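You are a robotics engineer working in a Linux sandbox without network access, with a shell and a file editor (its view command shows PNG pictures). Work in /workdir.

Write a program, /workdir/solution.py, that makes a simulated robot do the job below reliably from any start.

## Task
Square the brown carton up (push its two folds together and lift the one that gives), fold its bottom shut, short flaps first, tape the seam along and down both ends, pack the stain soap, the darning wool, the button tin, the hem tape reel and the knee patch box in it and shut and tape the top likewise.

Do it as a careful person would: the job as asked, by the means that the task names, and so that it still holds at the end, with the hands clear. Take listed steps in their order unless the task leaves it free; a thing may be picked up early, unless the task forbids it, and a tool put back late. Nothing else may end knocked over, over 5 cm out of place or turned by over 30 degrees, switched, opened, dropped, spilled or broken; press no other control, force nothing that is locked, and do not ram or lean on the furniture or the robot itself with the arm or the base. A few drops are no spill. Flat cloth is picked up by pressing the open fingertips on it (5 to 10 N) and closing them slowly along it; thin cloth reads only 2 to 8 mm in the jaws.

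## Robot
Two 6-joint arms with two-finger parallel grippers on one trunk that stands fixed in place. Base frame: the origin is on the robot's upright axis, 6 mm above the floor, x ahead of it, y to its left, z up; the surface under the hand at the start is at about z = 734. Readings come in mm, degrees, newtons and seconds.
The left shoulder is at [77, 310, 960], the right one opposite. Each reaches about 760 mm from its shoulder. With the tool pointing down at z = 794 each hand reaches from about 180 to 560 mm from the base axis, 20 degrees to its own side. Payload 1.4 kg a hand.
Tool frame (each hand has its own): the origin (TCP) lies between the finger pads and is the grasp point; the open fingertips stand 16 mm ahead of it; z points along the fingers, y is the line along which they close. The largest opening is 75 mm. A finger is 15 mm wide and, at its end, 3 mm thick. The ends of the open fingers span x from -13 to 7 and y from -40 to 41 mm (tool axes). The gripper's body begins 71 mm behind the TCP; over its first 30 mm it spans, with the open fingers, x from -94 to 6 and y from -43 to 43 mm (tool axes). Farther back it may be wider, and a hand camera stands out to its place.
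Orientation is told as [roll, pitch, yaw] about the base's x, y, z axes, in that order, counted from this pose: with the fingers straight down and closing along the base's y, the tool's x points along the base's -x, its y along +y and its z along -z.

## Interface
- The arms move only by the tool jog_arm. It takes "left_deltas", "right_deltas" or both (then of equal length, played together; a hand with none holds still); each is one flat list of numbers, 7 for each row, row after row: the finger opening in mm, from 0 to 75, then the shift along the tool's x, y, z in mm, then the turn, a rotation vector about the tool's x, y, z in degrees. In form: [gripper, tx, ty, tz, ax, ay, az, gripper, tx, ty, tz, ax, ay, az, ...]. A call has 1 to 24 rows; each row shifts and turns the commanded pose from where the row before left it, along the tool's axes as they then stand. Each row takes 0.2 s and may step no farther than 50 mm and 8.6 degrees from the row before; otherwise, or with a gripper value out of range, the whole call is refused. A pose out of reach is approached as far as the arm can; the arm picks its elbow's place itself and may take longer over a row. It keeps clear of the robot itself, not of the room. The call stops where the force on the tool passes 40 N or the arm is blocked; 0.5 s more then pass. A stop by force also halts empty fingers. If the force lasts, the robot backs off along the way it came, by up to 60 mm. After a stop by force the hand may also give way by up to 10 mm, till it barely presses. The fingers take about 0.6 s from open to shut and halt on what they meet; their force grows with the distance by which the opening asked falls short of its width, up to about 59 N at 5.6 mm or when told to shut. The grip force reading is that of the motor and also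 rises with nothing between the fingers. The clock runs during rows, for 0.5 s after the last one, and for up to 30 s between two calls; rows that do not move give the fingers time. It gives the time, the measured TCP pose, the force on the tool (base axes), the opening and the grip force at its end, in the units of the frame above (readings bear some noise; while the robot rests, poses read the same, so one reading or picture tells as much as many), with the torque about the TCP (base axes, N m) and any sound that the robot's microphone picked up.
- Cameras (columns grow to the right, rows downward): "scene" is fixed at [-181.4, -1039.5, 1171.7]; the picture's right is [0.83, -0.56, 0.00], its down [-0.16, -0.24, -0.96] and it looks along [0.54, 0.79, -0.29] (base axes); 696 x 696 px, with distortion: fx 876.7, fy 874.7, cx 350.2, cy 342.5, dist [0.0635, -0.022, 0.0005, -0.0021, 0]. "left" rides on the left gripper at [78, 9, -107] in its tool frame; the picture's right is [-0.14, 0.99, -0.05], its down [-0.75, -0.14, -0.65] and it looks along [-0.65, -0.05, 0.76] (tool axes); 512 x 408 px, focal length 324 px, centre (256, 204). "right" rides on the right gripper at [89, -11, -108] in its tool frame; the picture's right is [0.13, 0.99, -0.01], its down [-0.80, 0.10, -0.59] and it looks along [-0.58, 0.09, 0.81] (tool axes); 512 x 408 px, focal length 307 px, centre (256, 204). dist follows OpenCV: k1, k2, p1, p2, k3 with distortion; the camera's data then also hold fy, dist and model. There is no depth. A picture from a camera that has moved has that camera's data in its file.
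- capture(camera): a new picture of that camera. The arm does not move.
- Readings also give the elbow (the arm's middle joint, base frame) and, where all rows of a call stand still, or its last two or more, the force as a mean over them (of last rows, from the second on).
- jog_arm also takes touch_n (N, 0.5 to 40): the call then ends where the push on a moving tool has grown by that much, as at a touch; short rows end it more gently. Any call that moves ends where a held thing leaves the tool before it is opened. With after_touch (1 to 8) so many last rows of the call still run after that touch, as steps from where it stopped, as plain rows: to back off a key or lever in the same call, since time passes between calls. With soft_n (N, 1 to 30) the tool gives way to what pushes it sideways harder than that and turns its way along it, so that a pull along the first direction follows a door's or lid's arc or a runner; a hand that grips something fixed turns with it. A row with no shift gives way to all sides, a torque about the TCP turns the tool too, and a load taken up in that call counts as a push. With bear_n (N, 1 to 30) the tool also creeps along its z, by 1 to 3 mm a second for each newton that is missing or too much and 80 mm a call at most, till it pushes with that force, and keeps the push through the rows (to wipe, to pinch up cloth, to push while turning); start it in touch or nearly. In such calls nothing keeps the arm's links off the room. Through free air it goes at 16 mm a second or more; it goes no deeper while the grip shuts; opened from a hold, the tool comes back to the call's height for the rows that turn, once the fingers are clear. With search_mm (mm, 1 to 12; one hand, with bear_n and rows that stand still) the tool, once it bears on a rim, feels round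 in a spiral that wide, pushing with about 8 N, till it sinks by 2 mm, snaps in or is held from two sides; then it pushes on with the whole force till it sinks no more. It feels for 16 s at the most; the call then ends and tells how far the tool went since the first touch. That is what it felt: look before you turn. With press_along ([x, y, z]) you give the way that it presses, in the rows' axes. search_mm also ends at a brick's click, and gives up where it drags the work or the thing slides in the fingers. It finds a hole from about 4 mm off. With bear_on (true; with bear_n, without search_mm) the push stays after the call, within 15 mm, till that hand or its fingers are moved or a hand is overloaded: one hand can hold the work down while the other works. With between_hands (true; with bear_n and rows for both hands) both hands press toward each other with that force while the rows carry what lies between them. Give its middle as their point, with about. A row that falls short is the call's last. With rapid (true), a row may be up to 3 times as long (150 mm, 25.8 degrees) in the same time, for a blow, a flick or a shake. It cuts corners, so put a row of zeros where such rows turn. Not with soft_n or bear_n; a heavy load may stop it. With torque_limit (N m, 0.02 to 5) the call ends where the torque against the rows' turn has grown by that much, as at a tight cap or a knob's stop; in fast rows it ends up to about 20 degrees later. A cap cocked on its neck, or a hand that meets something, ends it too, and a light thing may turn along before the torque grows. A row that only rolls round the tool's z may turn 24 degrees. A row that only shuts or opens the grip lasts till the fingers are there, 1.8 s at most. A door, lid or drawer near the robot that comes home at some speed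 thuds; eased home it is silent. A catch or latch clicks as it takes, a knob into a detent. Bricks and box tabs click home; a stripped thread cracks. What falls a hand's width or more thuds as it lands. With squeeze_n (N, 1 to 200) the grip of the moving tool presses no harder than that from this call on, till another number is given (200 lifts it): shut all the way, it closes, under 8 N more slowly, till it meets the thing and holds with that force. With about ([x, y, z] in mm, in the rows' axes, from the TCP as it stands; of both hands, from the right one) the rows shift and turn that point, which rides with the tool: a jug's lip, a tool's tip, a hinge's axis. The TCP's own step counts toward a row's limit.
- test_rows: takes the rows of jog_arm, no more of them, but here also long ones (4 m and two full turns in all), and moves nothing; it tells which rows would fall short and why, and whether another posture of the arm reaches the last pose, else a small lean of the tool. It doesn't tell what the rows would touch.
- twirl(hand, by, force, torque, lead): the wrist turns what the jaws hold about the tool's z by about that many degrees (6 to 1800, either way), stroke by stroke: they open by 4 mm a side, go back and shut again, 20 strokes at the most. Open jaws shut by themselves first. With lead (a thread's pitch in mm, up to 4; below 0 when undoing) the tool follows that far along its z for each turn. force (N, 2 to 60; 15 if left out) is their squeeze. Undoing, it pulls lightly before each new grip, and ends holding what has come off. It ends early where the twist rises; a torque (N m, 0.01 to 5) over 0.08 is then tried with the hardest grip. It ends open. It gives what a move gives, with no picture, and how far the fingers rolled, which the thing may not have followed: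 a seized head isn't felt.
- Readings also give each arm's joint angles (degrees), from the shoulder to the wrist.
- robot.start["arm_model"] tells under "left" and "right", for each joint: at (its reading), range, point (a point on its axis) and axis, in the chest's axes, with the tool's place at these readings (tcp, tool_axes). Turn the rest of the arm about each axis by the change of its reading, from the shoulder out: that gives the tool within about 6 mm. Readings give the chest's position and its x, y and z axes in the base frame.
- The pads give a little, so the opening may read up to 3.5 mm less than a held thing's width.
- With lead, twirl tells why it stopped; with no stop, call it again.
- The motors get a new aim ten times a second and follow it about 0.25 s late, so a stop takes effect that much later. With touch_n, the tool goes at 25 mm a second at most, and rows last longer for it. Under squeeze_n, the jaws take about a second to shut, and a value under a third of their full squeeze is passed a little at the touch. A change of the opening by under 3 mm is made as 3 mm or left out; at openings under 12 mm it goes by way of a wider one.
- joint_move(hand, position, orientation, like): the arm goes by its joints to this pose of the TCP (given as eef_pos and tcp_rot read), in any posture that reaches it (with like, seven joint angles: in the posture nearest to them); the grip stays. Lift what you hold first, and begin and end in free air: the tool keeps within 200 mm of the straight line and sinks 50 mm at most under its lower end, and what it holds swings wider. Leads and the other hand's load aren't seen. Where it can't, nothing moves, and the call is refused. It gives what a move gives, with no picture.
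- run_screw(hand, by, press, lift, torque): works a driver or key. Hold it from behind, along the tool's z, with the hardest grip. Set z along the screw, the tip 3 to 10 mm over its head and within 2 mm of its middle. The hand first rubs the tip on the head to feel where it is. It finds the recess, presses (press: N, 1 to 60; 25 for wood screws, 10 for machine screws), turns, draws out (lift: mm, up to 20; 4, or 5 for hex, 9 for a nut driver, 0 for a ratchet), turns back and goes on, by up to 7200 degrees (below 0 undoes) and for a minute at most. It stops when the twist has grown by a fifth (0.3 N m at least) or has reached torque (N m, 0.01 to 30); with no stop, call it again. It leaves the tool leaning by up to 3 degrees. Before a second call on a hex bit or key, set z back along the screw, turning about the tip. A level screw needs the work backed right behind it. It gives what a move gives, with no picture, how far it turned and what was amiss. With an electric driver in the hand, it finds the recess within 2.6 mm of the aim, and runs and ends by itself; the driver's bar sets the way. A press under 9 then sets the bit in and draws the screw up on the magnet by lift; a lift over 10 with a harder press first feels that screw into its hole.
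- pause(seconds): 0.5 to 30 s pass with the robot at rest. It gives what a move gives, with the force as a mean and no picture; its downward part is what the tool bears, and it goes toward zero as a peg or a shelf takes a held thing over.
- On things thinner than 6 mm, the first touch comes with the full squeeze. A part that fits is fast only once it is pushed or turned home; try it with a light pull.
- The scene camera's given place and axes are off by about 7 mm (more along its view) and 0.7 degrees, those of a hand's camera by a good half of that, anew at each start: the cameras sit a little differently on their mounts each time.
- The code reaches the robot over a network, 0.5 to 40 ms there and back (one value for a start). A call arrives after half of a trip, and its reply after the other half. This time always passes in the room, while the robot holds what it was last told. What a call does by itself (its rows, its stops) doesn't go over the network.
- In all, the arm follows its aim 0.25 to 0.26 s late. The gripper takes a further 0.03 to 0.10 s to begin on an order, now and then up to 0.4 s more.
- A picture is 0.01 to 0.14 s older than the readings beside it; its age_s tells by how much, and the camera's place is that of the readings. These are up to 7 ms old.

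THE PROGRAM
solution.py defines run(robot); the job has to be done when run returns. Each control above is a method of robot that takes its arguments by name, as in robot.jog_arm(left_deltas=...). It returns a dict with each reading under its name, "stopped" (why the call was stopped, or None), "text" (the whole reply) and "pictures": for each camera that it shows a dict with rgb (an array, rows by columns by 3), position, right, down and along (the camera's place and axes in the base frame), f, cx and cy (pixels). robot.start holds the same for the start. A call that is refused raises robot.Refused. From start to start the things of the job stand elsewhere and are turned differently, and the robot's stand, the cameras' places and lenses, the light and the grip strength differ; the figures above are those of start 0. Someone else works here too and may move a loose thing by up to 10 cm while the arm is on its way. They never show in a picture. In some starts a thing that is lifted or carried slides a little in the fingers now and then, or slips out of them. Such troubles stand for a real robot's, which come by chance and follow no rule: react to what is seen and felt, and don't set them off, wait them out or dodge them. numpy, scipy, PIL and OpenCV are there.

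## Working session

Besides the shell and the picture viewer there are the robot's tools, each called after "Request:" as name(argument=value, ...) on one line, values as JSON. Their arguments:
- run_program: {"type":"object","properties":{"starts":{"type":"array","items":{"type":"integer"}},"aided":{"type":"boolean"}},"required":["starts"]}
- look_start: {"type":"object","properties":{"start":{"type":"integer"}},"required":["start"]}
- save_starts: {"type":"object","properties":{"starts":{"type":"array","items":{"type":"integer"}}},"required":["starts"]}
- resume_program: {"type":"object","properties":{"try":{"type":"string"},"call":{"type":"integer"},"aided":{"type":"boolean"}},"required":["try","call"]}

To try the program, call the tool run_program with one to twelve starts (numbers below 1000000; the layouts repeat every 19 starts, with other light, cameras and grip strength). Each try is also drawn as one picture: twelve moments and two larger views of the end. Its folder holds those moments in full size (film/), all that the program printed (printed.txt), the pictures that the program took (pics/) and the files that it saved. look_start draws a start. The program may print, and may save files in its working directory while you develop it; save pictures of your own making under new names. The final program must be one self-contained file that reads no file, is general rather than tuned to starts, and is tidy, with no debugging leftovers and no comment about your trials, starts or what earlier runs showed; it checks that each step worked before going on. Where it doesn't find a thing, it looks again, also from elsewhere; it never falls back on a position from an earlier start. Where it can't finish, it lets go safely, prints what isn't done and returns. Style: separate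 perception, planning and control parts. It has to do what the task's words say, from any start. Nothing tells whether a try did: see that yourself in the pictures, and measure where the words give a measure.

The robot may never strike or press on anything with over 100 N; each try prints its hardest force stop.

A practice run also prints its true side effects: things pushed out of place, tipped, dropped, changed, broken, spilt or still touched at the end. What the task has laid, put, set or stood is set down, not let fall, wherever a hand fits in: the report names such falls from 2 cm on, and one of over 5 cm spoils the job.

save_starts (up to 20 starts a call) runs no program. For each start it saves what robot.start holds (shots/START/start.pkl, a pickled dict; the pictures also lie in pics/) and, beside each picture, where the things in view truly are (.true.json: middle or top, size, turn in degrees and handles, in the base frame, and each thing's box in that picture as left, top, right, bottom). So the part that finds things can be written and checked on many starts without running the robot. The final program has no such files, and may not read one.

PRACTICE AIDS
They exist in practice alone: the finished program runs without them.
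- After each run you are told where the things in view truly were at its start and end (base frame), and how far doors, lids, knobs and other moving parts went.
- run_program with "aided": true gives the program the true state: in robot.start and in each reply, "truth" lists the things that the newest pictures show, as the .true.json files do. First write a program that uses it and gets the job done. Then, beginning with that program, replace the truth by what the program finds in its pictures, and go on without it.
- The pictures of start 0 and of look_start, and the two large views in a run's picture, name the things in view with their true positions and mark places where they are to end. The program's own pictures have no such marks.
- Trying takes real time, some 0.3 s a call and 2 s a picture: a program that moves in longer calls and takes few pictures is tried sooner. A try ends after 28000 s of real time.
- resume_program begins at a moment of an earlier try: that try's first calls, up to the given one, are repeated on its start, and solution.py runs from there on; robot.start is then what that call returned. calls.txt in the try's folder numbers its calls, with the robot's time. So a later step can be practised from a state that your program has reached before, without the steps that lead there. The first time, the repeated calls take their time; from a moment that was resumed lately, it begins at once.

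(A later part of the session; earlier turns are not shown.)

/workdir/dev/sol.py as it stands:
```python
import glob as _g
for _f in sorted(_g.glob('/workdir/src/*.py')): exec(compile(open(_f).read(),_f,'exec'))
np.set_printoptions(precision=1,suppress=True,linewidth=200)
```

```bash
cd /workdir; cat src/40_finding.py src/50_paths.py
```

```text
# ============================================================== perception: finding things

def palette_of(views, carton):
    """Each camera's white and its tint of the table, as told by the flat carton's colour."""
    palette = {}
    on_card = apply(carton.left_fold, list(product(range(30, 350, 20), range(-100, 101, 20), [10])))
    beside = apply(carton.left_fold, list(product(range(30, 400, 10), (-160, -145, 145, 160), [0])))
    for hand in HANDS:
        card, table = (np.nanmedian([view.colours(spots) for view in views if view.hand == hand], (0, 1))
                       for spots in (on_card, beside))
        white = card * (1.13, 1.36, 1.83)
        palette[hand] = Light(white, tint_of(table / white))
    return palette


def find_flat(views, body, heights, reach, turns):
    """Find a flat body by its edges: roughly as seen from overhead at some heights, then exactly in the views."""
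    match, top, found = Match(views, body), corners_of(body.blocks())[:, 2].max(), []
    for height in heights:
        overhead = Match([Overhead(views, height)], body)
        for peak in overhead.sweep(body.moved(shift(0, 0, height - top) @ body.pose), reach, 10, turns, 3):
            found.append(overhead.refine(partial(nudged, peak), (10, 10, .1, .1, .1, 5), (3, 2, 2)))
    body = match.refine(partial(nudged, match.best(found, 3)), (20, 20, 10, .5, .5, 8))
    return body if match.confirms(body) else None


def best_views(views, middle, count):
    """The views that show the most of the table about a point."""
    spots = middle + list(product(range(-140, 141, 35), range(-100, 101, 25), [0]))
    return sorted(views, key=lambda view: -np.isfinite(view.colours(spots)).sum()
                  * unit(place(view.pose) - middle)[2])[:count]


def find_scene(views):
    """The flat carton, the tray to its left with the goods on it, and the gun to its right; None if one is missing."""
    flat = Carton(np.eye(4)).lying(shift(470, 25, 0) @ turn('z', -90), 2)
    carton = find_flat(views, flat, TABLE_AT_MOST - vec(12, 21, 30), (150, 250), np.arange(-44, 45, 4))
    if not carton:
        return None
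    floor, fold = carton.pose[2, 3] - flat.pose[2, 3], carton.left_fold[1, 3]
    tray = find_flat(views, Thing(TRAY, shift(460, fold + 160, 0)), [floor + 6], 130, np.arange(-90, 90, 4))
    if not tray:
        return None
    scene = Scene(floor, carton, {TRAY: tray}, palette_of(views, carton))
    for guess in [Thing(GUN, shift(460, fold - 520, 0))] + [Thing(name, tray.pose) for name in GOODS]:
        guess = scene.resting(guess)
        scene.things[guess.name] = find_thing(best_views(views, place(guess.pose), 5), scene, guess, 160)
        if not scene.things[guess.name]:
            return None
    return scene


def set_down(carton, floor):
    """The carton on the table, on the side that is nearest to facing it."""
    sides = [axis(carton.pose, 'z'), axis(carton.wall(0), 'y'), axis(carton.wall(1), 'y')]
    up = max((side * np.sign(side[2]) for side in sides), key=lambda side: side[2])
    carton = nudged(carton, np.r_[0 * Z, np.degrees(np.cross(up, Z))])
    return carton.moved(shift(0, 0, floor - corners_of(carton.blocks())[:, 2].min()) @ carton.pose)


def sheared(carton, corner):
    return carton.lying(carton.left_fold, corner) if carton.pose[2, 1] > .9 else replace(carton, corner=corner)


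def shows_tape(view, light, carton):
    """Whether the seam is of a deeper orange than the flaps beside it, nearly all the way."""
    on, off = (tint_of(view.colours(apply(carton.lid, vec(np.arange(-100, 101, 10)[:, None], np.r_[ys, -ys], 0)))
                       / light.white).mean(1) @ (1, .3) for ys in (np.arange(6, 13), np.arange(45, 59, 2)))
    return carton.pose[2, 2] > .9 and (on > off + 12).sum() > 4 + 3 * (on <= off + 12).sum()


def fit_carton(match, guess):
    """Search the carton's place, the angle of its walls and of each flap by turns, then refine them together."""
    def scan(build, values, blur):
        return build(values[match.score(build(values), blur).argmax()])

    def reshaped(carton, blur):
        if carton.pose[2, 1] > .9:
            return scan(partial(sheared, carton), np.arange(2., 105, 2), blur)
        for k in LONG + SHORT if free_flaps else ():
            angles = np.arange(-12., 96 if k in LONG else 115, 3)
            scores = match.score(carton.folded([k], angles), blur) - 2 * np.minimum(np.abs(angles - guess.upper[k]), 25)
            carton = carton.folded([k], angles[scores.argmax()])
        return carton

    def refined(carton, blurs):
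        def build(x):
            return replace(nudged(sheared(carton, carton.corner + x[..., 6]), x), upper=tuple((carton.upper + x[..., 7:]).T))
        return match.refine(build, [20, 20, 2, .4, .4, 8, 5] + [4 if free_flaps else .5] * 4, blurs)

    free_flaps = guess.pose[2, 2] > .9 and not guess.shut
    peaks = match.sweep(guess, 130, 16, np.arange(-32, 33, 8), 6, 2)
    carton = match.best([refined(reshaped(peak, 4), (7, 6, 5, 4, 3, 3)) for peak in [guess] + peaks])
    return refined(reshaped(carton, 2), (3, 2, 2, 1.5, 1.5))


def find_carton(views, scene, guesses):
    match = Match(views, guesses[0], scene.palette, scene.screens())
    fits = [fit_carton(match, set_down(replace(guess, taped=False), scene.floor)) for guess in guesses]
    taped = [replace(fit, taped=True) for fit in fits
             if fit.shut and any(shows_tape(view, scene.palette[view.hand], fit) for view in views)]
    carton = match.best(list(filter(match.confirms, taped)) or fits)
    return carton if match.confirms(carton) else None


def find_thing(views, scene, guess, reach):
    match, guess = Match(views, guess, scene.palette, scene.screens(guess.name)), scene.resting(guess)
    if guess.name == GUN:
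        peaks = match.sweep(guess, reach, 10, np.arange(-48, 49, 6), 4)
    else:
        peaks = match.sweep(guess, reach, 8, [0] if guess.round else np.arange(-90, 90, 12), 4)
    thing = match.best([match.refine(partial(nudged, scene.resting(peak)), (10, 10, 1.5, .4, .4, 8))
                        for peak in [guess] + peaks])
    return thing if match.confirms(thing) else None


def find_held(views, guess):
    """Between the fingers, a thing can only slide and turn in the plane of the pads."""
    def slid(x):
        return guess.moved(guess.pose @ shift(guess.handle + x[..., :3]) @ turn('y', x[..., 3]) @ shift(-guess.handle))

    match, spread = Match(views, guess), vec(6, 1.5, 5, 5)
    first = best_of(lambda x: match.score(slid(x), 3) - 8 * ((x / spread)**2).sum(1), spread, rounds=4, count=200)[0]
    found = match.refine(lambda x: slid(first + x), spread / 2, (4, 3, 3, 2, 2))
    return found if match.confirms(found) else None


NOTICED = 12        # a smaller shift may be no more than the cameras' own error


def apart(one, other):
    return norm((corners_of(one.blocks()) - corners_of(other.blocks()))[:, :2]).mean()


def still_there(views, scene, body, carried=()):
    """Whether the pictures do not speak against the body's being where it is believed to be."""
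    match = Match(views, body, scene.palette, [*scene.screens(body.name), *carried])
    found = match.refine(partial(nudged, body), (6, 6, 2, .5, .5, 3), (9, 8, 7, 6, 5, 4, 3, 3))
    hit, length = np.ravel(match.tally(found, 3))[:2]
    return apart(found, body) < NOTICED and hit > .6 * length - 50
# ============================================================== planning: free paths

@dataclass
class Space:
    """What one arm has to keep clear of."""
    hand: str
    carried: np.ndarray
    floor: float
    blocks: list
    other: tuple = None

    def besides(self, blocks):
        return replace(self, blocks=self.blocks + blocks)

    def clearance(self, q):
        centres, radii = arm_balls(self.hand, q, self.carried)
        gap = np.minimum(centres[..., 2] - self.floor, block_distance(centres, BODY + self.blocks))
        if self.other is not None:
            there, size = self.other
            squares = (centres**2).sum(-1)[..., None] + (there**2).sum(-1)[..., None, :]
            apart = np.sqrt(np.abs(squares - 2 * centres @ np.swapaxes(there, -1, -2))) - size
            gap = np.minimum(gap, apart.min(-1) - 30)
        wrist_ahead = 264 * sin(q[..., 1]) + 252 * cos(q[..., 1] + q[..., 2] - 14) + 74 * cos(q[..., 1:4].sum(-1))
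        return np.minimum((gap - radii).min(-1), wrist_ahead - 40)

    def ease(self, tools, enough=15):
        """The lesser of the joints' room (degrees) and the clearance (mm) at each tool pose."""
        q = inverse(self.hand, tools)
        return np.minimum(np.minimum(joint_room(q) - 3, self.clearance(q)), enough)

    def least(self, *tools, enough=12):
        """For each trial, along the first axis, the least ease of all its poses."""
        return np.min([self.ease(poses, enough).reshape(len(poses), -1).min(1) for poses in tools], 0)


def free_path(space, start, goal, wanted=25):
    """Joint angles at the corners of a clear path, by two growing trees."""
    reach = vec(8, 8, 7, 5, 4, 3)
    ends = space.clearance(np.array([start, goal])) - 2

    def clear(a, b):
        q = np.linspace(a, b, int(norm((b - a) * reach) / 10) + 2)
        need = np.minimum(ends[0] + .12 * norm((q - start) * reach), ends[1] + .12 * norm((q - goal) * reach))
        return (space.clearance(q) >= np.minimum(need, wanted)).all()

    def straighten(path):
        kept, k = [path[0]], 0
        while k < len(path) - 1:
            k = next((j for j in range(len(path) - 1, k + 1, -1) if clear(path[k], path[j])), k + 1)
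            kept.append(path[k])
        return kept

    if clear(start, goal):
        return [start, goal]
    rng = np.random.default_rng(0)
    trees = ([[start]], [[goal]])
    for k in range(600):
        target = start + rng.random() * (goal - start) + rng.normal(size=6) * min(8 + k / 4, 45)
        target = np.clip(target, LOWEST + 6, HIGHEST - 6)
        branch = min(trees[k % 2], key=lambda b: norm((b[-1] - target) * reach))
        step = target - branch[-1]
        new = branch[-1] + step * min(1, rng.uniform(40, 200) / norm(step * reach))
        if not clear(branch[-1], new):
            continue
        trees[k % 2].append(branch + [new])
        facing = min(trees[1 - k % 2], key=lambda b: norm((b[-1] - new) * reach))
        if clear(new, facing[-1]):
            path = straighten(branch + [new] + facing[::-1])
            path = [q for a, b in zip(path, path[1:]) for q in np.linspace(a, b, 4, endpoint=False)] + path[-1:]
            return straighten(path[::-1])[::1 if k % 2 else -1]
    if wanted > 10:
        return free_path(space, start, goal, wanted / 2)
    raise Trouble(f'the {space.hand} arm has no clear way')
```

```bash
cd /workdir; cat dev/lab.py; cat dev/build dev/use dev/ed.py dev/dryall dev/g dev/st.py
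```

```text
"""dev harness: truth-backed finders, logs, dumps, marks for resuming, dry runs"""
import glob,sys,os,pickle,json,time,traceback,copy
import sol
from sol import *
def I(v): return '['+' '.join('%d'%x for x in np.round(np.ravel(v)))+']'
WALLS=('right','back','left','front')
TRUE={GUN:'red tape gun',TRAY:'goods board'}
def true_carton(T,seen,flipped=False):
    g=lambda n:seen.get(n,{}).get('now',0)
    th=[T[n]['now'] if n!='back wall' else 180-T[n]['now'] for n in('right wall','left wall','back wall') if n in T] or [g('right wall')]
    c=Carton(np.eye(4),float(np.mean(th)),tuple(g(w+' bottom flap') for w in WALLS),tuple(g(w+' top flap') for w in WALLS));A=[];B=[]
    for k,w in enumerate(WALLS):
        n='brown carton' if k==3 else w+' wall'
        if n in T: A.append(place(c.wall(k)));B.append(T[n]['centre'])
        for lo,e in enumerate((' bottom flap',' top flap')):
            if w+e in T: A+=[place(c.flap(k,None,lo)),place(c.flap_block(k,None,lo).pose)];B+=[T[w+e]['pivot'],T[w+e]['centre']]
    if len(A)<4: return None if T is seen else true_carton(seen,seen,flipped)
    A,B=np.array(A),np.array(B);R=spin(Rotation.align_vectors(B-B.mean(0),A-A.mean(0))[0].as_rotvec(degrees=True));c=replace(c,pose=shift(B.mean(0))@R@shift(-A.mean(0)))
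    return c.other_end() if flipped else c
def half_turned(c):
    r=lambda a:(a[2],a[3],a[0],a[1]);return Carton(c.pose@turn('z',180),c.corner,r(c.upper),r(c.lower))
def like(c,g):
    if c is None: return None
    return max((c,half_turned(c),c.other_end(),half_turned(c.other_end())),key=lambda o:np.trace((inv(g.pose)@o.pose)[:3,:3])-np.abs(np.r_[o.lower]-g.lower).sum()/60)
def true_thing(T,name,guess=None):
    t=T.get(TRUE.get(name,name))
    if t is None: return None
    yaw=t['yaw']+(90 if t['size'][1]>t['size'][0]+5 else 0)
    if guess is None or t['tilt']<2: 
        if guess is not None and name!=GUN: yaw=heading(guess.pose)+wrap(yaw-heading(guess.pose),180)*(not SHAPES[name][0].drum)
        return Thing(name,shift(t['centre'])@turn('z',yaw))
    G=guess.pose
    if name!=GUN: return Thing(name,shift(t['centre']-place(G))@G)
    from scipy.optimize import least_squares
    def res(x):
        P=G@shift(x[:3])@spin(x[3:]);return np.r_[place(P)-t['centre'],apply(P,HANDLE)-t['handles'][0],wrap(heading(P)-t['yaw'])*norm(P[:2,0]),acos(P[2,2])-t['tilt'],x[3:]*.02]
    x=least_squares(res,np.zeros(6)).x;return Thing(name,G@shift(x[:3])@spin(x[3:]))
def cs(c): return 'none' if c is None else 'C%s y%.0f t%.0f sq%.0f u%s'%(I(place(c.pose)),heading(c.pose),acos(c.pose[2,2]),c.corner,I(c.upper))+(' l'+I(c.lower) if np.abs(wrap(np.r_[c.lower],90)).max()>3 else '')
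def ts(t): return 'none' if t is None else '%s y%.0f'%(I(place(t.pose)),heading(t.pose))
class Spy:
    def __init__(s,robot,P): s.rb=robot;s.start=robot.start;s.r=dict(robot.start);s.n=0;s.Refused=getattr(robot,'Refused',KeyError);s.seen={};s.T={};s.P=P;s.up(s.r)
    def up(s,r):
        if 'truth' in r: s.T={t['name'].replace('brown carton ',''):t for t in r['truth']};s.seen.update(s.T)
    def __getattr__(s,name):
        def f(**k):
            r=getattr(s.rb,name)(**k);s.n+=1;s.r.update(r);s.up(r)
            ex=[l for l in r['text'].split('\n') if l and not l.startswith(('time','left_','right_','chest','left joints allow','right joints allow','taken','stops so far'))]
            if ex: s.P('  #',s.n,ex)
            return r
        return f
class Stop(BaseException): pass
FINDERS=('find_scene','find_carton','find_thing','find_held','still_there')
def run(robot,real=(),resume=None,until=None,calls=10**6,snap=True,first=None):
    dry=isinstance(robot,Dry);f=robot.out if dry else open('log.txt','w');t0=time.time()
    lagf=None if dry else open('lag.txt','w')
    def P(*a): print(*a,file=f,flush=True)
    spy=Spy(robot,P);aided='truth' in robot.start;state=dict(step=0);real=FINDERS if real=='all' else real
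    def say(*a):
        P('!!',*a)
        if not dry: print(spy.n,*a)
    sol.print=say
    if not dry and robot.start.get('time',9)>1:
        S=robot.start
        def far(p):
            A=pickle.load(open(p,'rb'))['bench']['arms'];return sum(norm(place(A[h].read_pose)-S[h+'_eef_pos']) if h+'_eef_pos' in S else norm(place(A[h].read_pose@A[h].told_mount)-S['pictures'][h]['position']) if h in S['pictures'] else 0 for h in HANDS)
        resume=min(glob.glob('/workdir/runs/%s*/s_*.pkl'%(resume or '')),key=far);P('resumed',resume,far(resume))
        st=pickle.load(open(resume,'rb'));bench=Bench.__new__(Bench);bench.__dict__.update(st['bench'],robot=spy,at_work=(),wary=True);spy.n=st['n'];spy.seen={**st['seen'],**spy.seen};state=st['state']
        for h,a in bench.arms.items():
            if 'cal' in st: SHOULDER[h],ZERO[h]=st['cal'][0][h],st['cal'][1][h]
            else: ZERO[h],a.sag=a.zero,np.zeros(6)
    else: bench=Bench(spy)
    def tc(g=None):
        g=g or (bench.scene and bench.scene.carton)
        if dry and g: return replace(g,taped=g.shut)
        c=true_carton(spy.T,spy.seen) if aided and not dry else None
        return like(c,g) if g else c
    def t_scene(views):
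        if dry: return robot.scene
        things={n:true_thing(spy.seen,n) for n in SHAPES}
        return Scene(float(spy.seen['brown carton']['foot_top_z'][0]),true_carton(spy.seen,spy.seen),things) if all(things.values()) else None
    def t_thing(views,scene,g,*a): return g if dry else true_thing(spy.seen,g.name,g)
    def t_still(views,scene,body,*a):
        t=tc() if isinstance(body,Carton) else t_thing(views,scene,body);return norm(place(t.pose)-place(body.pose))<6
    truth=dict(find_scene=t_scene,find_carton=lambda v,s,g:tc(g[0]),find_thing=t_thing,find_held=lambda v,g:t_thing(v,0,g),still_there=t_still)
    def finder(name):
        own=ORIG.get(name)
        def g(*a):
            t=truth[name](*a) if aided else None;c0=time.process_time()
            for v in a[0]: v.__dict__.pop('edges',0)
            if not dry: pickle.dump((a,t),open('d_%04d_%s.pkl'%(spy.n,name),'wb'))
            r=own(*a) if name in real else t
            sh=lambda x:cs(x) if isinstance(x,Carton) else ts(x) if isinstance(x,Thing) else '%.1f %s %s'%(x.floor,cs(x.carton),[ts(q) for q in x.things.values()]) if isinstance(x,Scene) else x
            P(spy.n,'==',name,sh(r),*(['(%.1fs)'%(time.process_time()-c0)] if name in real else []),*(['\n      true',sh(t)] if name in real and aided else []),*(['was',ts(a[1])] if name=='find_held' else []));return r
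        return g
    for name in FINDERS: setattr(sol,name,finder(name))
    def cal(views):
        if dry: return {h:robot.rng.normal(size=15)*USUAL_ERRORS*(robot.k>18) for h in HANDS}
        pickle.dump(views,open('d_%04d_calibrate.pkl'%spy.n,'wb'));e=ORIG['calibrate'](views);P('cal',e);return e
    sol.calibrate=cal
    def take_(b,thing,pick):
        if dry: robot.width[pick.hand]=thing.width
        return ORIG['take'](b,thing,pick)
    sol.take=take_
    def mark(tag):
        P('MARK',spy.n,tag,'sim %.0f real %.0f'%(spy.r.get('time',0),time.time()-t0))
        if not dry: pickle.dump(dict(bench={k:v for k,v in bench.__dict__.items() if k!='robot' and not callable(v)},n=spy.n,seen=spy.seen,state=state,cal=(dict(SHOULDER),dict(ZERO))),open('s_%04d.pkl'%spy.n,'wb'))
        else: pickle.dump(bench.scene,open('/workdir/view/dry/%s_%d.pkl'%(robot.k,spy.n),'wb'))
        if spy.n>calls or until and (until==tag or until=='%d%s'%(state['step'],tag)): raise Stop
    def play(moves,**k):
        fr=sys._getframe(1)
        while fr.f_code.co_name in('move','push','hold','travel'): fr=fr.f_back
        try: Motion.play(bench,moves,**k)
        finally:
            o=[spy.n,'%s:%d'%(fr.f_code.co_name[:8],fr.f_lineno)]
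            if aided and not dry and bench.scene:
                c=cs(tc((bench.scene.doubts+[None])[0]))
                if c!=state.get('c'): o.append(c)
                state['c']=c
            for h in moves:
                a=bench.arms[h]
                if not dry: print(spy.n,int(h=='right'),int(fr.f_code.co_name in('go','park')),a.weight,*np.round(np.r_[a.read,a.lag,a.slack,a.push],3),file=lagf,flush=True)
                o+=[h[0].upper()+I(a.tip)]+(['q'+I(inverse(h,a.aim))] if dry else ['m'+I(a.miss),'F'+I(a.force),'g%.0f'%a.gap])
                if a.held and aided and not dry:
                    g=a.held.moved(a.pose@a.held.pose);t=true_thing(spy.T,g.name,g)
                    if t: o.append('held'+I(place(t.pose)-place(g.pose)))
            P(*o)
    bench.play=play
    def attempt(act,*d): mark(act.__name__);return Bench.attempt(bench,act,*d)
    bench.attempt=attempt
    def pack_(b,name): mark(name);return ORIG['pack'](b,name)
    sol.pack=pack_
    def stepper(k,fn):
        def g(b): state['step']=k;mark('step');fn(b)
        return g
    sol.STEPS=[(w,stepper(k,fn)) for k,(w,fn) in enumerate(ORIG['STEPS'])][state['step']:];sol.Bench=lambda r:bench
    try:
        if first: exec(open('/workdir/dev/'+first).read() if first.endswith('.py') else first,dict(vars(sol),b=bench,bench=bench,Stop=Stop,P=P,spy=spy,mark=mark,I=I))
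        sol.run(spy)
    except Stop: P('stopped')
    except Exception: P(traceback.format_exc());print(traceback.format_exc()[-600:])
    sol.Bench=Bench;P('END',spy.n,'sim %.0f real %.0f cpu %.0f'%(spy.r.get('time',0),time.time()-t0,time.process_time()))
ORIG=dict(vars(sol))
def why(space,tools):
    """which limit binds at each pose"""
    for T in np.reshape(tools,(-1,4,4)):
        q=inverse(space.hand,T);c,r=arm_balls(space.hand,q,space.carried);B=BODY+space.blocks;D=np.array([(block_distance(c,[b])-r).reshape(-1,len(r)).min(0) for b in B]);i,j=np.unravel_index(D.argmin(),D.shape)
        print(space.hand[0],I(place(T)),'q',I(q),'room %.0f floor %.0f block %.0f (#%d %s ball %s) all %.0f'%(joint_room(q),(c[:,2]-r).min()-space.floor,D.min(),i,B[i].paint,I(space.carried[j]) if j<len(space.carried) else j-len(space.carried),space.clearance(q)))
def verbose():
    def settle(score,spread,start,what,at_least=-6,**k):
        x,best=best_of(score,spread,np.array(start,float),**k);print(what,x,'%.1f'%best);e=Space.ease
        def ease(s,t,enough=15): why(s,t);return e(s,t,enough)
        Space.ease=ease;score(x[None]);Space.ease=e;return x
    sol.settle=settle
class Dry:
    def __init__(s,k,out):
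        s.out=out;s.k=k;s.rng=np.random.default_rng(k);k%=19;s.start=pickle.load(open(f'/workdir/shots/{k}/start.pkl','rb'));T={}
        for c in['scene','left','right']:
            for t in json.load(open(f'/workdir/shots/{k}/pics/000_{c}.true.json'))['things']: T.setdefault(t['name'].replace('brown carton ',''),t)
        fs=[g for g in glob.glob('/workdir/runs/*/d_*_find_scene.pkl') if int(g.split('start')[1].split('/')[0])%19==k];fs=[t for t in(pickle.load(open(g,'rb'))[1] for g in fs[:3]) if t]
        if fs: s.scene=Scene(fs[0].floor,fs[0].carton,fs[0].things)
        else:
            c=true_carton(T,T);z=round(c.left_fold[2,3]);th={n:true_thing(T,n) for n in SHAPES};p=np.mean([T[n]['centre'] for n in GOODS if n in T],0);g=apply(c.left_fold,(530,0,29));print('missing',[n for n in th if not th[n]],file=out)
            th[GUN]=th[GUN] or Thing(GUN,shift(np.clip(g[0]-40,400,510),*g[1:])@turn('z',-15));th[TRAY]=th[TRAY] or Thing(TRAY,shift(*p[:2],z+3))
            s.scene=Scene(z,c,{n:t or Thing(n,shift(p+(0,120,0))) for n,t in th.items()})
        s.start['truth']=list(T.values());s.a={h:Arm(h,s.start) for h in HANDS};s.c={h:s.a[h].command for h in HANDS};s.r=dict(s.start);s.width=dict(left=3,right=3)
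    def reply(s,**k):
        r=s.r;r.update(text='taken heard snap',stopped=None,pictures={});r['time']+=.5+.2*max(len(k.get(h+'_deltas',[])) for h in HANDS)/7
        for h in HANDS:
            for d in np.reshape(k.get(h+'_deltas',[]),(-1,7)):
                assert 0<=d[0]<=75 and np.isfinite(d).all(),d
                s.c[h]=T=s.c[h]@shift(d[1:4])@spin(d[4:]);a=told_joints(h,T);g=1 if h=='right' else -1
                if d[0]>r[h+'_opening']+1 and r[h+'_opening']==s.width[h]: s.width[h]=3
                r[h+'_opening']=max(d[0],s.width[h])
                r[h+'_eef_pos']=list(place(T));r[h+'_tcp_rot']=list(Rotation.from_matrix((T@turn('y',180))[:3,:3]).as_euler('xyz',degrees=True));r[h+'_joint angles']=[g*a[0],a[1],0,a[2]+90,a[3],90-g*a[4],g*a[5]]
            C=s.c[h]@s.a[h].told_mount;r['pictures'][h]=dict(s.start['pictures'][h],position=place(C),along=axis(C,'z'),right=axis(C,'x'))
        return r
    jog_arm=pause=capture=joint_move=reply
if __name__=='__main__':
    os.makedirs('/workdir/view/dry',exist_ok=True);row=Arm.row;sol.FRICTION=sol.FRICTION*1e-3;sol.DRAG=sol.DRAG*0
    def free(s,aim,opening,push): s.weight=0;return row(s,aim,opening,0*push)
    Arm.row=free
    for k in sys.argv[1:]:
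        t=time.time();fn='/workdir/view/dry/%s.txt'%k;run(Dry(int(k),open(fn,'w')));L=open(fn).read().split('\n');bad=[l[3:] for l in L if l.startswith('!!')]
        print(k,L[-2],'%.0fs'%(time.time()-t),[b[-70:] for b in dict.fromkeys(bad)],flush=True)
#!/bin/bash
# concatenates src into solution.py (or $1)
cd /workdir; python3 - "$@" <<'P'
import glob,sys
open((sys.argv[1:]+['solution.py'])[0],'w').write('\n\n'.join(open(f).read().strip('\n')+'\n' for f in sorted(glob.glob('src/*.py'))))
P
#!/bin/bash
# dev/use "until='3step', real='all'"   (resume state is found by the hands' places)
printf "import sys; sys.path.insert(0,'/workdir/dev')\nimport lab\ndef run(robot): lab.run(robot,%s)\n" "$1" > /workdir/solution.py
def sub(f,a,b,n=1):
    import glob
    if not f.startswith('/'): f=glob.glob('/workdir/src/%s*'%f)[0]
    s=open(f).read(); assert s.count(a)>=1,(f,a); assert n==0 or s.count(a)==1,('many',f,a); open(f,'w').write(s.replace(a,b))
def cut(f,a,b,new):
    """replace from marker a up to (not including) marker b"""
    import glob
    if not f.startswith('/'): f=glob.glob('/workdir/src/%s*'%f)[0]
    s=open(f).read(); i=s.index(a); j=len(s) if b is None else s.index(b,i+1); open(f,'w').write(s[:i]+new+s[j:])
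#!/bin/bash
# dev/dryall [first]: dry runs of 19 starts; prints only what is not plain OK
cd /workdir; a=${1:-0}; (dev/py dev/lab.py $(seq $a $((a+9))) > /tmp/o1 2>&1 &  dev/py dev/lab.py $(seq $((a+10)) $((a+18))) > /tmp/o2 2>&1; wait)
cat /tmp/o1 /tmp/o2 | sed 's/The carton is packed and sealed./OK/; s/Setback: //g; s/no posture was found to/NP/g; s/real.*cpu [0-9]*//' > /tmp/o3
echo "plain OK: $(grep -c "\['OK'\]" /tmp/o3)"; grep -E '^[0-9]+ END' /tmp/o3 | grep -v "\['OK'\]" | cut -c1-300; grep Error /tmp/o3 | sort | uniq -c
#!/bin/bash
# dev/g run start from to [pattern]  compact
/workdir/dev/seg $1 $2 $3 $4 260 | grep -E "${5:-.}" | sed -E 's/ t0 / /; s/ sq(8[5-9]|9[0-5]) / /; s/_the_?//; s/ \([0-9.]+s\)//; s/ sim [0-9]+ real [0-9]+//' | cut -c1-${6:-160}
from sol import *
import sol,lab,pickle,glob
from lab import I,cs
np.set_printoptions(precision=1,suppress=True,linewidth=170)
def state(p):
    st=pickle.load(open(sorted(glob.glob('/workdir/runs/'+p+'*'))[0],'rb'))
    if 'cal' in st: SHOULDER.update(st['cal'][0]);ZERO.update(st['cal'][1])
    return st['bench']
def dry(k,n=0):
    fs=sorted(glob.glob('/workdir/view/dry/%d_*.pkl'%k),key=lambda f:int(f.split('_')[-1][:-4]));return [s for s in (pickle.load(open(f,'rb')) for f in fs) if s][n]
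```

```bash
cd /workdir; cat src/35_fitting.py
```

```text
# ============================================================== perception: fitting models to pictures

# A tint is how much redder than green and how much yellower than blue a colour is, in percent.
# Each paint has its palest tint, and how far its hue may stray.
PAINTS = {'card': (15, 31, .25), 'wood': (13, 26, .25), 'tape': (28, 50, .25), 'red': (50, 28, .2),
          'yellow': (6, 70, .2), 'purple': (10, -19, .5), 'teal': (-26, -14, .15), 'green': (-20, 9, .2)}
Light = namedtuple('Light', 'white table')
Marks = namedtuple('Marks', 'vectors kind block')
Sight = namedtuple('Sight', 'spots pixel across slant bare length area')
Tally = namedtuple('Tally', 'hit length painted area')
FACE, CREASE, OUTLINE = range(3)


def tint_of(balanced):
    return np.log(balanced + np.float32(.03)) @ np.float32([[100, 50], [-100, 50], [0, -100]])


def likeness(picture, paint, palette):
    """For each pixel, from -1 to 1, how much more it looks like the paint than like the table or the room."""
    if paint is None or palette is None:
        return np.zeros(picture.free.shape, np.int8)
    light = palette[picture.hand]
    balanced = cv2.GaussianBlur(picture.rgb / np.float32(light.white), (0, 0), 1.2)
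    red, yellow = np.moveaxis(tint_of(balanced), -1, 0)

    def off(tint, palest, deepest):
        a, b = tint[0], tint[1] / 2
        depth = np.clip((red * a + yellow / 2 * b) / (a * a + b * b + 1), palest, deepest)
        return np.sqrt((red - depth * a)**2 + (yellow / 2 - depth * b)**2)

    if paint == 'white':
        return np.clip(np.minimum(3 - off((0, 0), 0, 0) / 4, 8 * balanced[..., 1] - 3), -1, .5)
    room = np.minimum(off(light.table, -.5, 1.2), 6 + PAINTS[paint][2] * off((0, 0), 0, 0))
    return np.clip((room - off(PAINTS[paint], 1, 6)) / 5, -1, 1) * np.minimum(8 * balanced.max(-1), 1)


@cache
def marks_on(half, drum, spacing):
    """Marks on a block's faces and edges: a place, a step along the edge and the normals on both sides of each."""
    def spread(a, b, apart):
        count = int(norm(b - a) / apart + .7)
        return [a + (b - a) * (k + .5) / count for k in range(count)]

    def edge(a, b, kind, *normals, share=1):
        spots = spread(a, b, spacing)
        return [(kind, (spot, share * (b - a) / len(spots), *normals)) for spot in spots]

    def face(a, b, up, normal):
        spots = [spot for foot in spread(a, b, 2 * spacing) for spot in spread(foot, foot + up, 2 * spacing)]
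        area = normal * norm(b - a) * norm(up) / max(len(spots), 1)
        return [(FACE, (spot, 0 * Z, area, area)) for spot in spots if not drum or norm(spot[:2]) < half[0]]

    half = vec(*half)
    angles = np.arange(0, 360, 20) if drum else vec(45, 135, 225, 315)
    ring = vec(cos(angles), sin(angles), 0) * half * (1.015 if drum else 2**.5)
    normals = unit(np.cross(np.roll(ring, -1, 0) - ring, Z))
    board, top, marks = half.min() < 5, half * Z, []
    for k, (a, b) in enumerate(zip(ring, np.roll(ring, -1, 0))):
        marks += edge(a + top, b + top, OUTLINE if board else CREASE, normals[k], Z)
        marks += edge(a - top, b - top, CREASE, normals[k], -Z)
        marks += edge(a - top, a + top, OUTLINE if drum or board else CREASE, normals[k], normals[k - 1],
                      share=.6 if board else 1)
        marks += [] if drum else face(a - top, b - top, 2 * top, normals[k])
    for side in (1, -1):
        marks += face(half * (-1, -1, side), half * (1, -1, side), 2 * half * Y, side * Z)
    return tuple(map(np.array, zip(*marks)))


def marks_of(blocks, spacing):
    """All marks of a body, so arranged that one product with its blocks' poses places them."""
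    parts = []
    for k, block in enumerate(blocks):
        kind, own = marks_on(tuple(block.half), block.drum, spacing)
        slots = np.zeros((4, len(blocks), 4, len(kind)), np.float32)
        slots[:, k, :3], slots[0, k, 3] = own.transpose(1, 2, 0), 1
        parts.append((slots.reshape(4, 4 * len(blocks), -1), kind, np.full(len(kind), k)))
    return Marks(*(np.concatenate(part, -1) for part in zip(*compress(parts, (block.paint for block in blocks)))))


def sight_of(picture, marks, blocks, around=None):
    """Where the marks fall in each trial of a body, and how many pixels of edge or face each one shows.

    Blocks hide marks only if those around the body are given.
    """
    poses = np.concatenate(np.broadcast_arrays(*(block.pose for block in blocks)), -1)
    rows = np.float32(inv(picture.pose) @ poses).reshape(-1, 4, poses.shape[-1])[:, :3].swapaxes(0, 1)
    at, along, first, second = (rows @ vectors for vectors in marks.vectors)
    facing, other_facing, scale = -(at * first).sum(0), -(at * second).sum(0), picture.focal / np.maximum(at[2], 30)
    spots = at[:2] * scale + np.float32(picture.centre)[:, None, None]
    along = (along[:2] - at[:2] * along[2] * scale / picture.focal) * scale
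    length = np.sqrt(along[0]**2 + along[1]**2 + 1e-9)
    bare = np.where(marks.kind == OUTLINE, facing * other_facing < 0, np.maximum(facing, other_facing) > 0)
    for k, (pose, half, _, drum) in enumerate([] if around is None else blocks + around):
        into = np.float32(inv(pose) @ picture.pose).reshape(-1, 4, 4)[:, :3]
        slow = 1 / (into[..., :3] @ at.swapaxes(0, 1) + 1e-6)
        middle, reach = -into[..., 3:] * slow, np.abs(slow) * np.float32(half * (1 - .2 * drum * (1 - Z)) + .5)[:, None]
        enter, leave = (middle - reach).max(1), (middle + reach).min(1)
        bare &= (enter > np.minimum(leave, 1)) | (leave < 0) | (marks.block == k)
    pixel = picture.pixel(spots)
    seen = picture.free[pixel] & (at[2] > 30) & bare
    slant = np.int8(np.arctan2(along[1], along[0]) * (SLANTS / np.pi) + (SLANTS + .5)) % SLANTS
    return Sight(spots, pixel, np.array([-along[1], along[0]]) / length, slant, bare,
                 length * (seen & (marks.kind != FACE)), facing * scale**3 / picture.focal * (seen & (marks.kind == FACE)))


class Match:
    """Weighs poses and shapes of a body against the edges and colours in some pictures."""

    def __init__(self, pictures, body, palette=None, around=()):
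        blocks = body.blocks()
        self.pictures, self.palette, self.around = pictures, palette, list(around)
        self.marks = marks_of(blocks, 5 if max(blocks[0].half) < 70 else 14)
        self.common = .8 if palette and blocks[0].paint == 'card' else 0     # much else is brown, too
        self.paints = []
        for picture in pictures:
            maps = {paint: likeness(picture, paint, palette) for paint in {block.paint for block in blocks}}
            self.paints.append(np.array(list(maps.values())))
        self.layer = np.array([list(maps).index(block.paint) for block in blocks])

    def tally(self, body, blur, marks=None):
        """Given each picture's marks, nothing is taken to hide them."""
        blocks, sums = body.blocks(), 0
        hits = np.float32(np.exp(-(np.arange(256) / 4 / blur)**2 / 2))
        for picture, paints, own in zip(self.pictures, self.paints, marks or [self.marks] * len(self.pictures)):
            sight = sight_of(picture, own, blocks, None if marks else self.around)
            sums += np.sum([sight.length * hits[picture.edges[(sight.slant, *sight.pixel)]], sight.length,
                            sight.area * paints[(self.layer[own.block], *sight.pixel)], sight.area], -1)
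        return Tally(*sums)

    def score(self, body, blur=1.5, marks=None):
        tally = self.tally(body, blur, marks)
        return tally.hit - .35 * tally.length + (tally.painted - (0 if marks else self.common) * tally.area) / 20

    def confirms(self, body):
        hit, length, painted, area = np.ravel(self.tally(body, 1.5))
        return hit > .52 * length + 20 and painted >= -.1 * area

    def best(self, bodies, blur=1.5):
        return max(bodies, key=lambda body: self.score(body, blur)[0])

    def sweep(self, body, reach, step, turns, blur, count=3):
        """The best few places of the body on a level grid about where it is."""
        turned, marks = nudged(body, vec(0, 0, 0, 0, 0, turns)).blocks(), []
        for picture in self.pictures:
            bare = sight_of(picture, self.marks, turned, self.around).bare.mean(0) > .3
            kept = np.random.default_rng(0).permutation(np.flatnonzero(bare))[:200]
            marks.append(Marks(*(part[..., kept] for part in self.marks)))
        xs, ys = (step * np.arange(-(r // step), r // step + 1) for r in np.broadcast_to(reach, 2))
        trials = np.array([(x, y, 0, 0, 0, yaw) for x in xs for y in ys for yaw in turns], float)
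        scores = np.concatenate([self.score(nudged(body, some), blur, marks)
                                 for some in np.array_split(trials, len(trials) // 250 + 1)])
        found = []
        for _ in range(count):
            peak = trials[scores.argmax()]
            scores[norm((trials - peak) / (step, step, 1, 1, 1, 8)) < 2.5] = -np.inf
            found.append(nudged(body, peak))
        return found

    def refine(self, build, spread, blurs=(6, 5, 4, 3, 3, 2, 2, 1.5, 1.5)):
        """The body, built from parameters that lie about so far from zero, whose edges fit best."""
        spread, offsets = np.array(spread, float), np.arange(-15, 16)
        x, steps = 0 * spread, .1 * np.eye(len(spread) + 1, len(spread), -1)
        for blur in blurs:
            trials = build(x + steps).blocks()
            blocks = [block._replace(pose=block.pose.reshape(-1, 4, 4)[0]) for block in trials]
            stiffness, pull = np.diag(spread**-2), -x / spread**2
            for picture in self.pictures:
                shown = sight_of(picture, self.marks, blocks, self.around).length[0] > 0
                sight = sight_of(picture, Marks(*(part[..., shown] for part in self.marks)), trials)
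                spots, across = sight.spots[:, :1], sight.across[:, :1]
                away = picture.edges[(sight.slant[0], *picture.pixel(spots + offsets[:, None] * across))] / 4
                shares = np.exp(-2 * away**2 - (offsets[:, None] / blur)**2 / 2)
                slopes = ((sight.spots[:, 1:] - spots) * across).sum(0) / .1
                weights = sight.length[0] / 25 / blur / (shares.sum(0) + .3)
                stiffness += slopes * weights * shares.sum(0) @ slopes.T
                pull += slopes * weights @ (offsets @ shares)
            x += np.linalg.solve(stiffness, pull)
        return build(x)


def nudged(body, x):
    """The body shifted, and turned about its middle, by the first six parameters."""
    middle = place(body.pose)
    return body.moved(shift(middle + x[..., :3]) @ spin(x[..., 3:6]) @ shift(-middle) @ body.pose)
```

```bash
cd /workdir; for s in 101 69 70 72 73 93 75 79; do echo "== $s"; grep -E "hold_the" runs/075_start$s/log.txt | sed -E 's/ t0 / /; s/C\[[^]]*\] y[-0-9]* //' | cut -c1-130 | head -9; done
```

```text
== 101
285 hold_the:78 sq87 u[91 53 92 55] L[463 -134 955] m[-1 0 -6] F[0 0 -1] g67
286 hold_the:79 sq88 u[91 90 92 90] L[465 -137 926] m[-5 4 -18] F[2 -1 -16] g21
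287 hold_the:80 L[466 -136 928] m[-5 3 -20] F[1 -1 -22] g21
302 hold_the:78 sq87 u[91 54 92 55] L[450 -124 954] m[-1 0 -6] F[0 0 -1] g66
303 hold_the:79 sq88 u[91 90 92 90] L[454 -127 925] m[-5 2 -18] F[2 -1 -17] g21
304 hold_the:80 L[454 -126 928] m[-5 2 -21] F[1 -1 -22] g21
319 hold_the:78 sq87 u[91 53 92 55] L[448 -119 956] m[-1 0 -8] F[0 0 -1] g65
320 hold_the:79 sq88 u[91 90 92 90] L[451 -122 927] m[-5 3 -20] F[2 -1 -17] g21
321 hold_the:80 L[452 -121 926] m[-5 2 -18] F[1 -1 -22] g21
== 69
308 hold_the:78 sq87 u[92 53 91 58] L[473 -189 951] m[-1 3 -4] F[1 -1 -2] g68
309 hold_the:79 sq88 u[92 90 91 90] L[474 -194 920] m[-4 8 -14] F[1 -1 -17] g20
310 hold_the:80 L[473 -195 920] m[-2 9 -15] F[1 -1 -22] g20
778 hold_the:78 L[490 -186 882] m[-2 0 -6] F[0 0 0] g68
779 hold_the:79 sq92 u[90 90 91 90] L[491 -190 847] m[-3 4 -12] F[1 -1 -15] g19
780 hold_the:80 L[490 -191 847] m[-2 5 -13] F[1 0 -20] g19
== 70
296 hold_the:78 sq87 u[91 53 91 53] L[446 -137 960] m[-1 0 -2] F[0 0 0] g67
297 hold_the:79 sq88 u[91 90 91 90] L[445 -141 925] m[-1 5 -8] F[1 0 -15] g20
298 hold_the:80 L[445 -142 925] m[0 5 -8] F[0 0 -20] g20
794 hold_the:78 L[481 -195 886] m[-1 0 0] F[0 0 0] g66
795 hold_the:79 sq93 u[90 90 90 90] L[479 -199 850] m[0 4 -6] F[0 0 -15] g19
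796 hold_the:80 L[479 -199 847] m[1 4 -3] F[0 0 -20] g19
== 72
283 hold_the:78 sq87 u[90 52 92 56] L[444 -169 955] m[0 2 -6] F[1 -1 -1] g66
284 hold_the:79 sq88 u[91 90 92 90] L[446 -171 926] m[-3 4 -17] F[2 -1 -17] g21
285 hold_the:80 L[447 -170 927] m[-3 4 -19] F[1 -1 -22] g21
308 hold_the:78 sq87 u[91 53 92 57] L[436 -151 956] m[0 3 -7] F[1 -1 -1] g65
309 hold_the:79 sq88 u[91 90 92 90] L[440 -154 925] m[-4 6 -17] F[2 -1 -17] g21
310 hold_the:80 sq88 u[91 90 92 90] L[440 -154 928] m[-4 6 -19] F[2 -1 -22] g21
335 hold_the:78 sq87 u[91 53 92 56] L[428 -142 956] m[-1 0 -7] F[1 -1 -1] g65
336 hold_the:79 sq88 u[91 90 92 90] L[431 -146 925] m[-4 5 -17] F[2 -1 -17] g21
337 hold_the:80 L[431 -146 927] m[-4 5 -19] F[2 -1 -22] g21
== 73
304 hold_the:78 sq88 u[91 53 93 53] L[440 -141 950] m[-1 2 -5] F[0 0 -1] g66
305 hold_the:79 sq88 u[91 90 93 90] L[441 -144 917] m[-3 5 -13] F[1 0 -16] g21
306 hold_the:80 L[440 -145 919] m[-2 6 -15] F[1 0 -21] g21
754 hold_the:78 L[501 -192 875] m[-4 2 -5] F[0 0 0] g67
755 hold_the:79 sq92 u[90 90 91 90] L[503 -196 842] m[-6 6 -13] F[1 -1 -16] g20
756 hold_the:80 L[501 -196 840] m[-4 6 -11] F[1 -1 -21] g20
== 93
292 hold_the:78 sq87 u[90 53 91 55] L[472 -167 949] m[0 1 -4] F[1 -1 -2] g67
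293 hold_the:79 sq88 u[90 90 91 90] L[473 -172 917] m[-2 5 -13] F[2 -1 -17] g20
294 hold_the:80 sq88 u[91 90 91 90] L[472 -173 918] m[-1 7 -13] F[2 -1 -23] g20
== 75
301 hold_the:78 L[456 -199 957] m[1 1 -1] F[0 0 0] g68
302 hold_the:79 sq88 u[92 90 93 90] L[457 -202 922] m[0 4 -8] F[1 -1 -16] g21
303 hold_the:80 L[456 -204 925] m[0 6 -12] F[1 0 -21] g21
== 79
288 hold_the:78 sq87 u[90 58 91 56] L[474 -196 956] m[-3 2 0] F[0 0 -1] g65
289 hold_the:79 sq88 u[90 90 91 90] L[473 -199 922] m[-3 5 -7] F[1 0 -16] g22
290 hold_the:80 L[474 -201 926] m[-4 7 -11] F[1 0 -22] g22
724 hold_the:78 L[490 -193 887] m[0 1 -6] F[0 0 -1] g67
725 hold_the:79 sq92 u[90 90 91 90] L[489 -195 850] m[0 3 -9] F[1 0 -16] g21
726 hold_the:80 L[489 -195 850] m[0 3 -10] F[0 0 -21] g21
771 hold_the:78 sq92 u[89 59 91 66] L[500 -236 873] m[-8 4 -34] F[2 -2 -4] g34
772 hold_the:79 sq92 u[90 53 91 90] L[496 -238 850] m[-3 6 -11] F[1 0 -17] g20
773 hold_the:80 L[496 -238 850] m[-3 7 -11] F[1 -1 -22] g20
```

```bash
cd /workdir; dev/g 075 79 715 800 | head -70
```

```text
715 back_off:65 R[490 -284 945] m[-2 0 1] F[0 -1 1] g0
716 go:44 R[339 -269 992] m[0 1 1] F[0 0 1] g75
717 go:44 L[364 45 1019] m[1 -1 0] F[0 0 1] g75
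719 == find_carton C[489 -192 788] y-180 t1 u[87 53 90 52] 
      true C[492 -193 793] y-180 u[89 52 91 53]
MARK 719 step
MARK 719 tapeseam
720 park:47 R[288 -401 1059] m[-1 -1 2] F[0 0 0] g75
721 go:44 L[491 -193 907] m[0 1 0] F[-1 1 0] g67
723 == stillre True 
      true True
724 hold:78 L[490 -193 887] m[0 1 -6] F[0 0 -1] g67
725 hold:79 C[492 -193 793] y-180 u[90 90 91 90] L[489 -195 850] m[0 3 -9] F[1 0 -16] g21
726 hold:80 L[489 -195 850] m[0 3 -10] F[0 0 -21] g21
727 go:44 R[333 -569 915] m[-1 0 -2] F[0 0 -1] g75
728 == find_thing [362 -620 765] y-1 
      true [369 -619 769] y-2
729 go:44 R[327 -634 827] m[-2 -2 2] F[0 0 1] g55
730 == stillre True 
      true False
731 take:7 R[328 -638 752] m[-3 1 -4] F[1 -1 -2] g55
732 take:8 R[328 -638 752] m[-3 1 -3] F[0 -1 -3] g55
733 take:11 R[328 -639 752] m[-3 2 -3] F[0 0 -1] g22
734 take:18 R[329 -638 752] m[-4 1 1] F[-1 0 4] g22 held[6 2 4]
735 take:18 R[328 -635 761] m[-3 -2 -4] F[0 0 4] g22 held[5 1 3]
  # 736 ['stopped in row 8 (right hand): the held thing left the tool; the commanded pose is now the measured one']
738 take:19 C[492 -193 793] y-180 u[90 79 91 82] R[340 -644 845] m[0 0 0] F[0 0 0] g0 held[-13 -11 -90]
!! Setback: a move was cut short (stopped in row 8 (right hand): the held thing left the tool; the commanded pose is now the measured one).
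740 park:47 C[492 -193 793] y-179 u[90 53 91 51] L[316 318 1064] m[-1 4 2] F[-1 1 1] g21
741 go:44 C[493 -192 793] y-179 u[89 53 91 51] R[340 -275 998] m[1 -2 -1] F[0 0 -1] g75
742 go:44 L[356 32 1024] m[3 2 1] F[0 2 2] g75
744 == find_carton C[489 -191 788] y-179 u[90 90 90 90] 
      true C[493 -192 793] y-179 u[89 53 91 51]
MARK 744 tapeseam
745 park:47 R[287 -399 1062] m[0 -3 -1] F[0 -1 -2] g75
746 go:44 C[495 -218 793] y171 u[89 55 91 55] L[492 -194 878] m[-3 4 -12] F[0 0 -2] g35
748 == stillre False 
      true False
749 back_off:61 C[495 -218 793] y171 u[89 53 91 55] L[494 -195 880] m[-2 2 -2] F[0 0 -1] g35
751 park:47 C[495 -218 793] y171 u[89 53 91 53] L[315 322 1066] m[1 0 1] F[0 0 0] g35
752 go:44 R[338 -273 996] m[2 -2 0] F[0 0 0] g75
753 go:44 L[349 25 1024] m[0 0 3] F[0 1 1] g74
755 == find_carton C[490 -217 787] y171 t1 u[90 90 90 90] 
      true C[495 -218 793] y171 u[89 53 91 53]
756 park:47 C[495 -218 793] y170 u[89 53 91 53] R[286 -400 1062] m[1 -2 -1] F[0 -1 -1] g75
757 go:44 C[496 -232 793] y175 u[89 54 91 62] L[495 -218 875] m[-4 0 -11] F[1 -1 -1] g34
759 == stillre False 
      true False
760 back_off:61 C[497 -233 793] y175 u[89 53 91 61] L[497 -219 877] m[-2 1 -2] F[0 0 -1] g34
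762 park:47 C[497 -233 793] y175 u[89 53 91 53] L[315 321 1067] m[1 1 0] F[0 0 0] g34
763 go:44 R[336 -297 996] m[3 -2 0] F[0 0 0] g75
764 go:44 L[363 7 1021] m[-1 3 0] F[0 1 1] g74
766 == find_carton C[492 -231 786] y175 t1 u[90 90 90 90] 
      true C[497 -232 793] y176 u[89 53 91 53]
767 park:47 R[288 -401 1061] m[-1 -1 0] F[0 0 0] g75
768 go:44 C[498 -243 793] y179 u[89 53 91 62] L[497 -233 879] m[-4 1 -16] F[0 -1 -1] g34
770 == stillre True 
      true False
771 hold:78 C[500 -249 793] y-179 u[89 59 91 66] L[500 -236 873] m[-8 4 -34] F[2 -2 -4] g34
772 hold:79 C[499 -248 793] y-179 u[90 53 91 90] L[496 -238 850] m[-3 6 -11] F[1 0 -17] g20
773 hold:80 L[496 -238 850] m[-3 7 -11] F[1 -1 -22] g20
774 go:44 R[343 -576 908] m[0 -3 1] F[0 0 1] g75
775 == find_thing [354 -639 764] y1 
      true [360 -638 769] y0
776 go:44 R[318 -652 821] m[-1 -5 8] F[-1 0 2] g55
777 == stillre True 
      true False
778 take:7 R[318 -657 751] m[0 0 -3] F[0 0 -2] g55
779 take:8 R[318 -657 749] m[0 1 0] F[0 0 -2] g55
780 take:11 R[318 -658 749] m[-1 1 0] F[0 0 -1] g22
```

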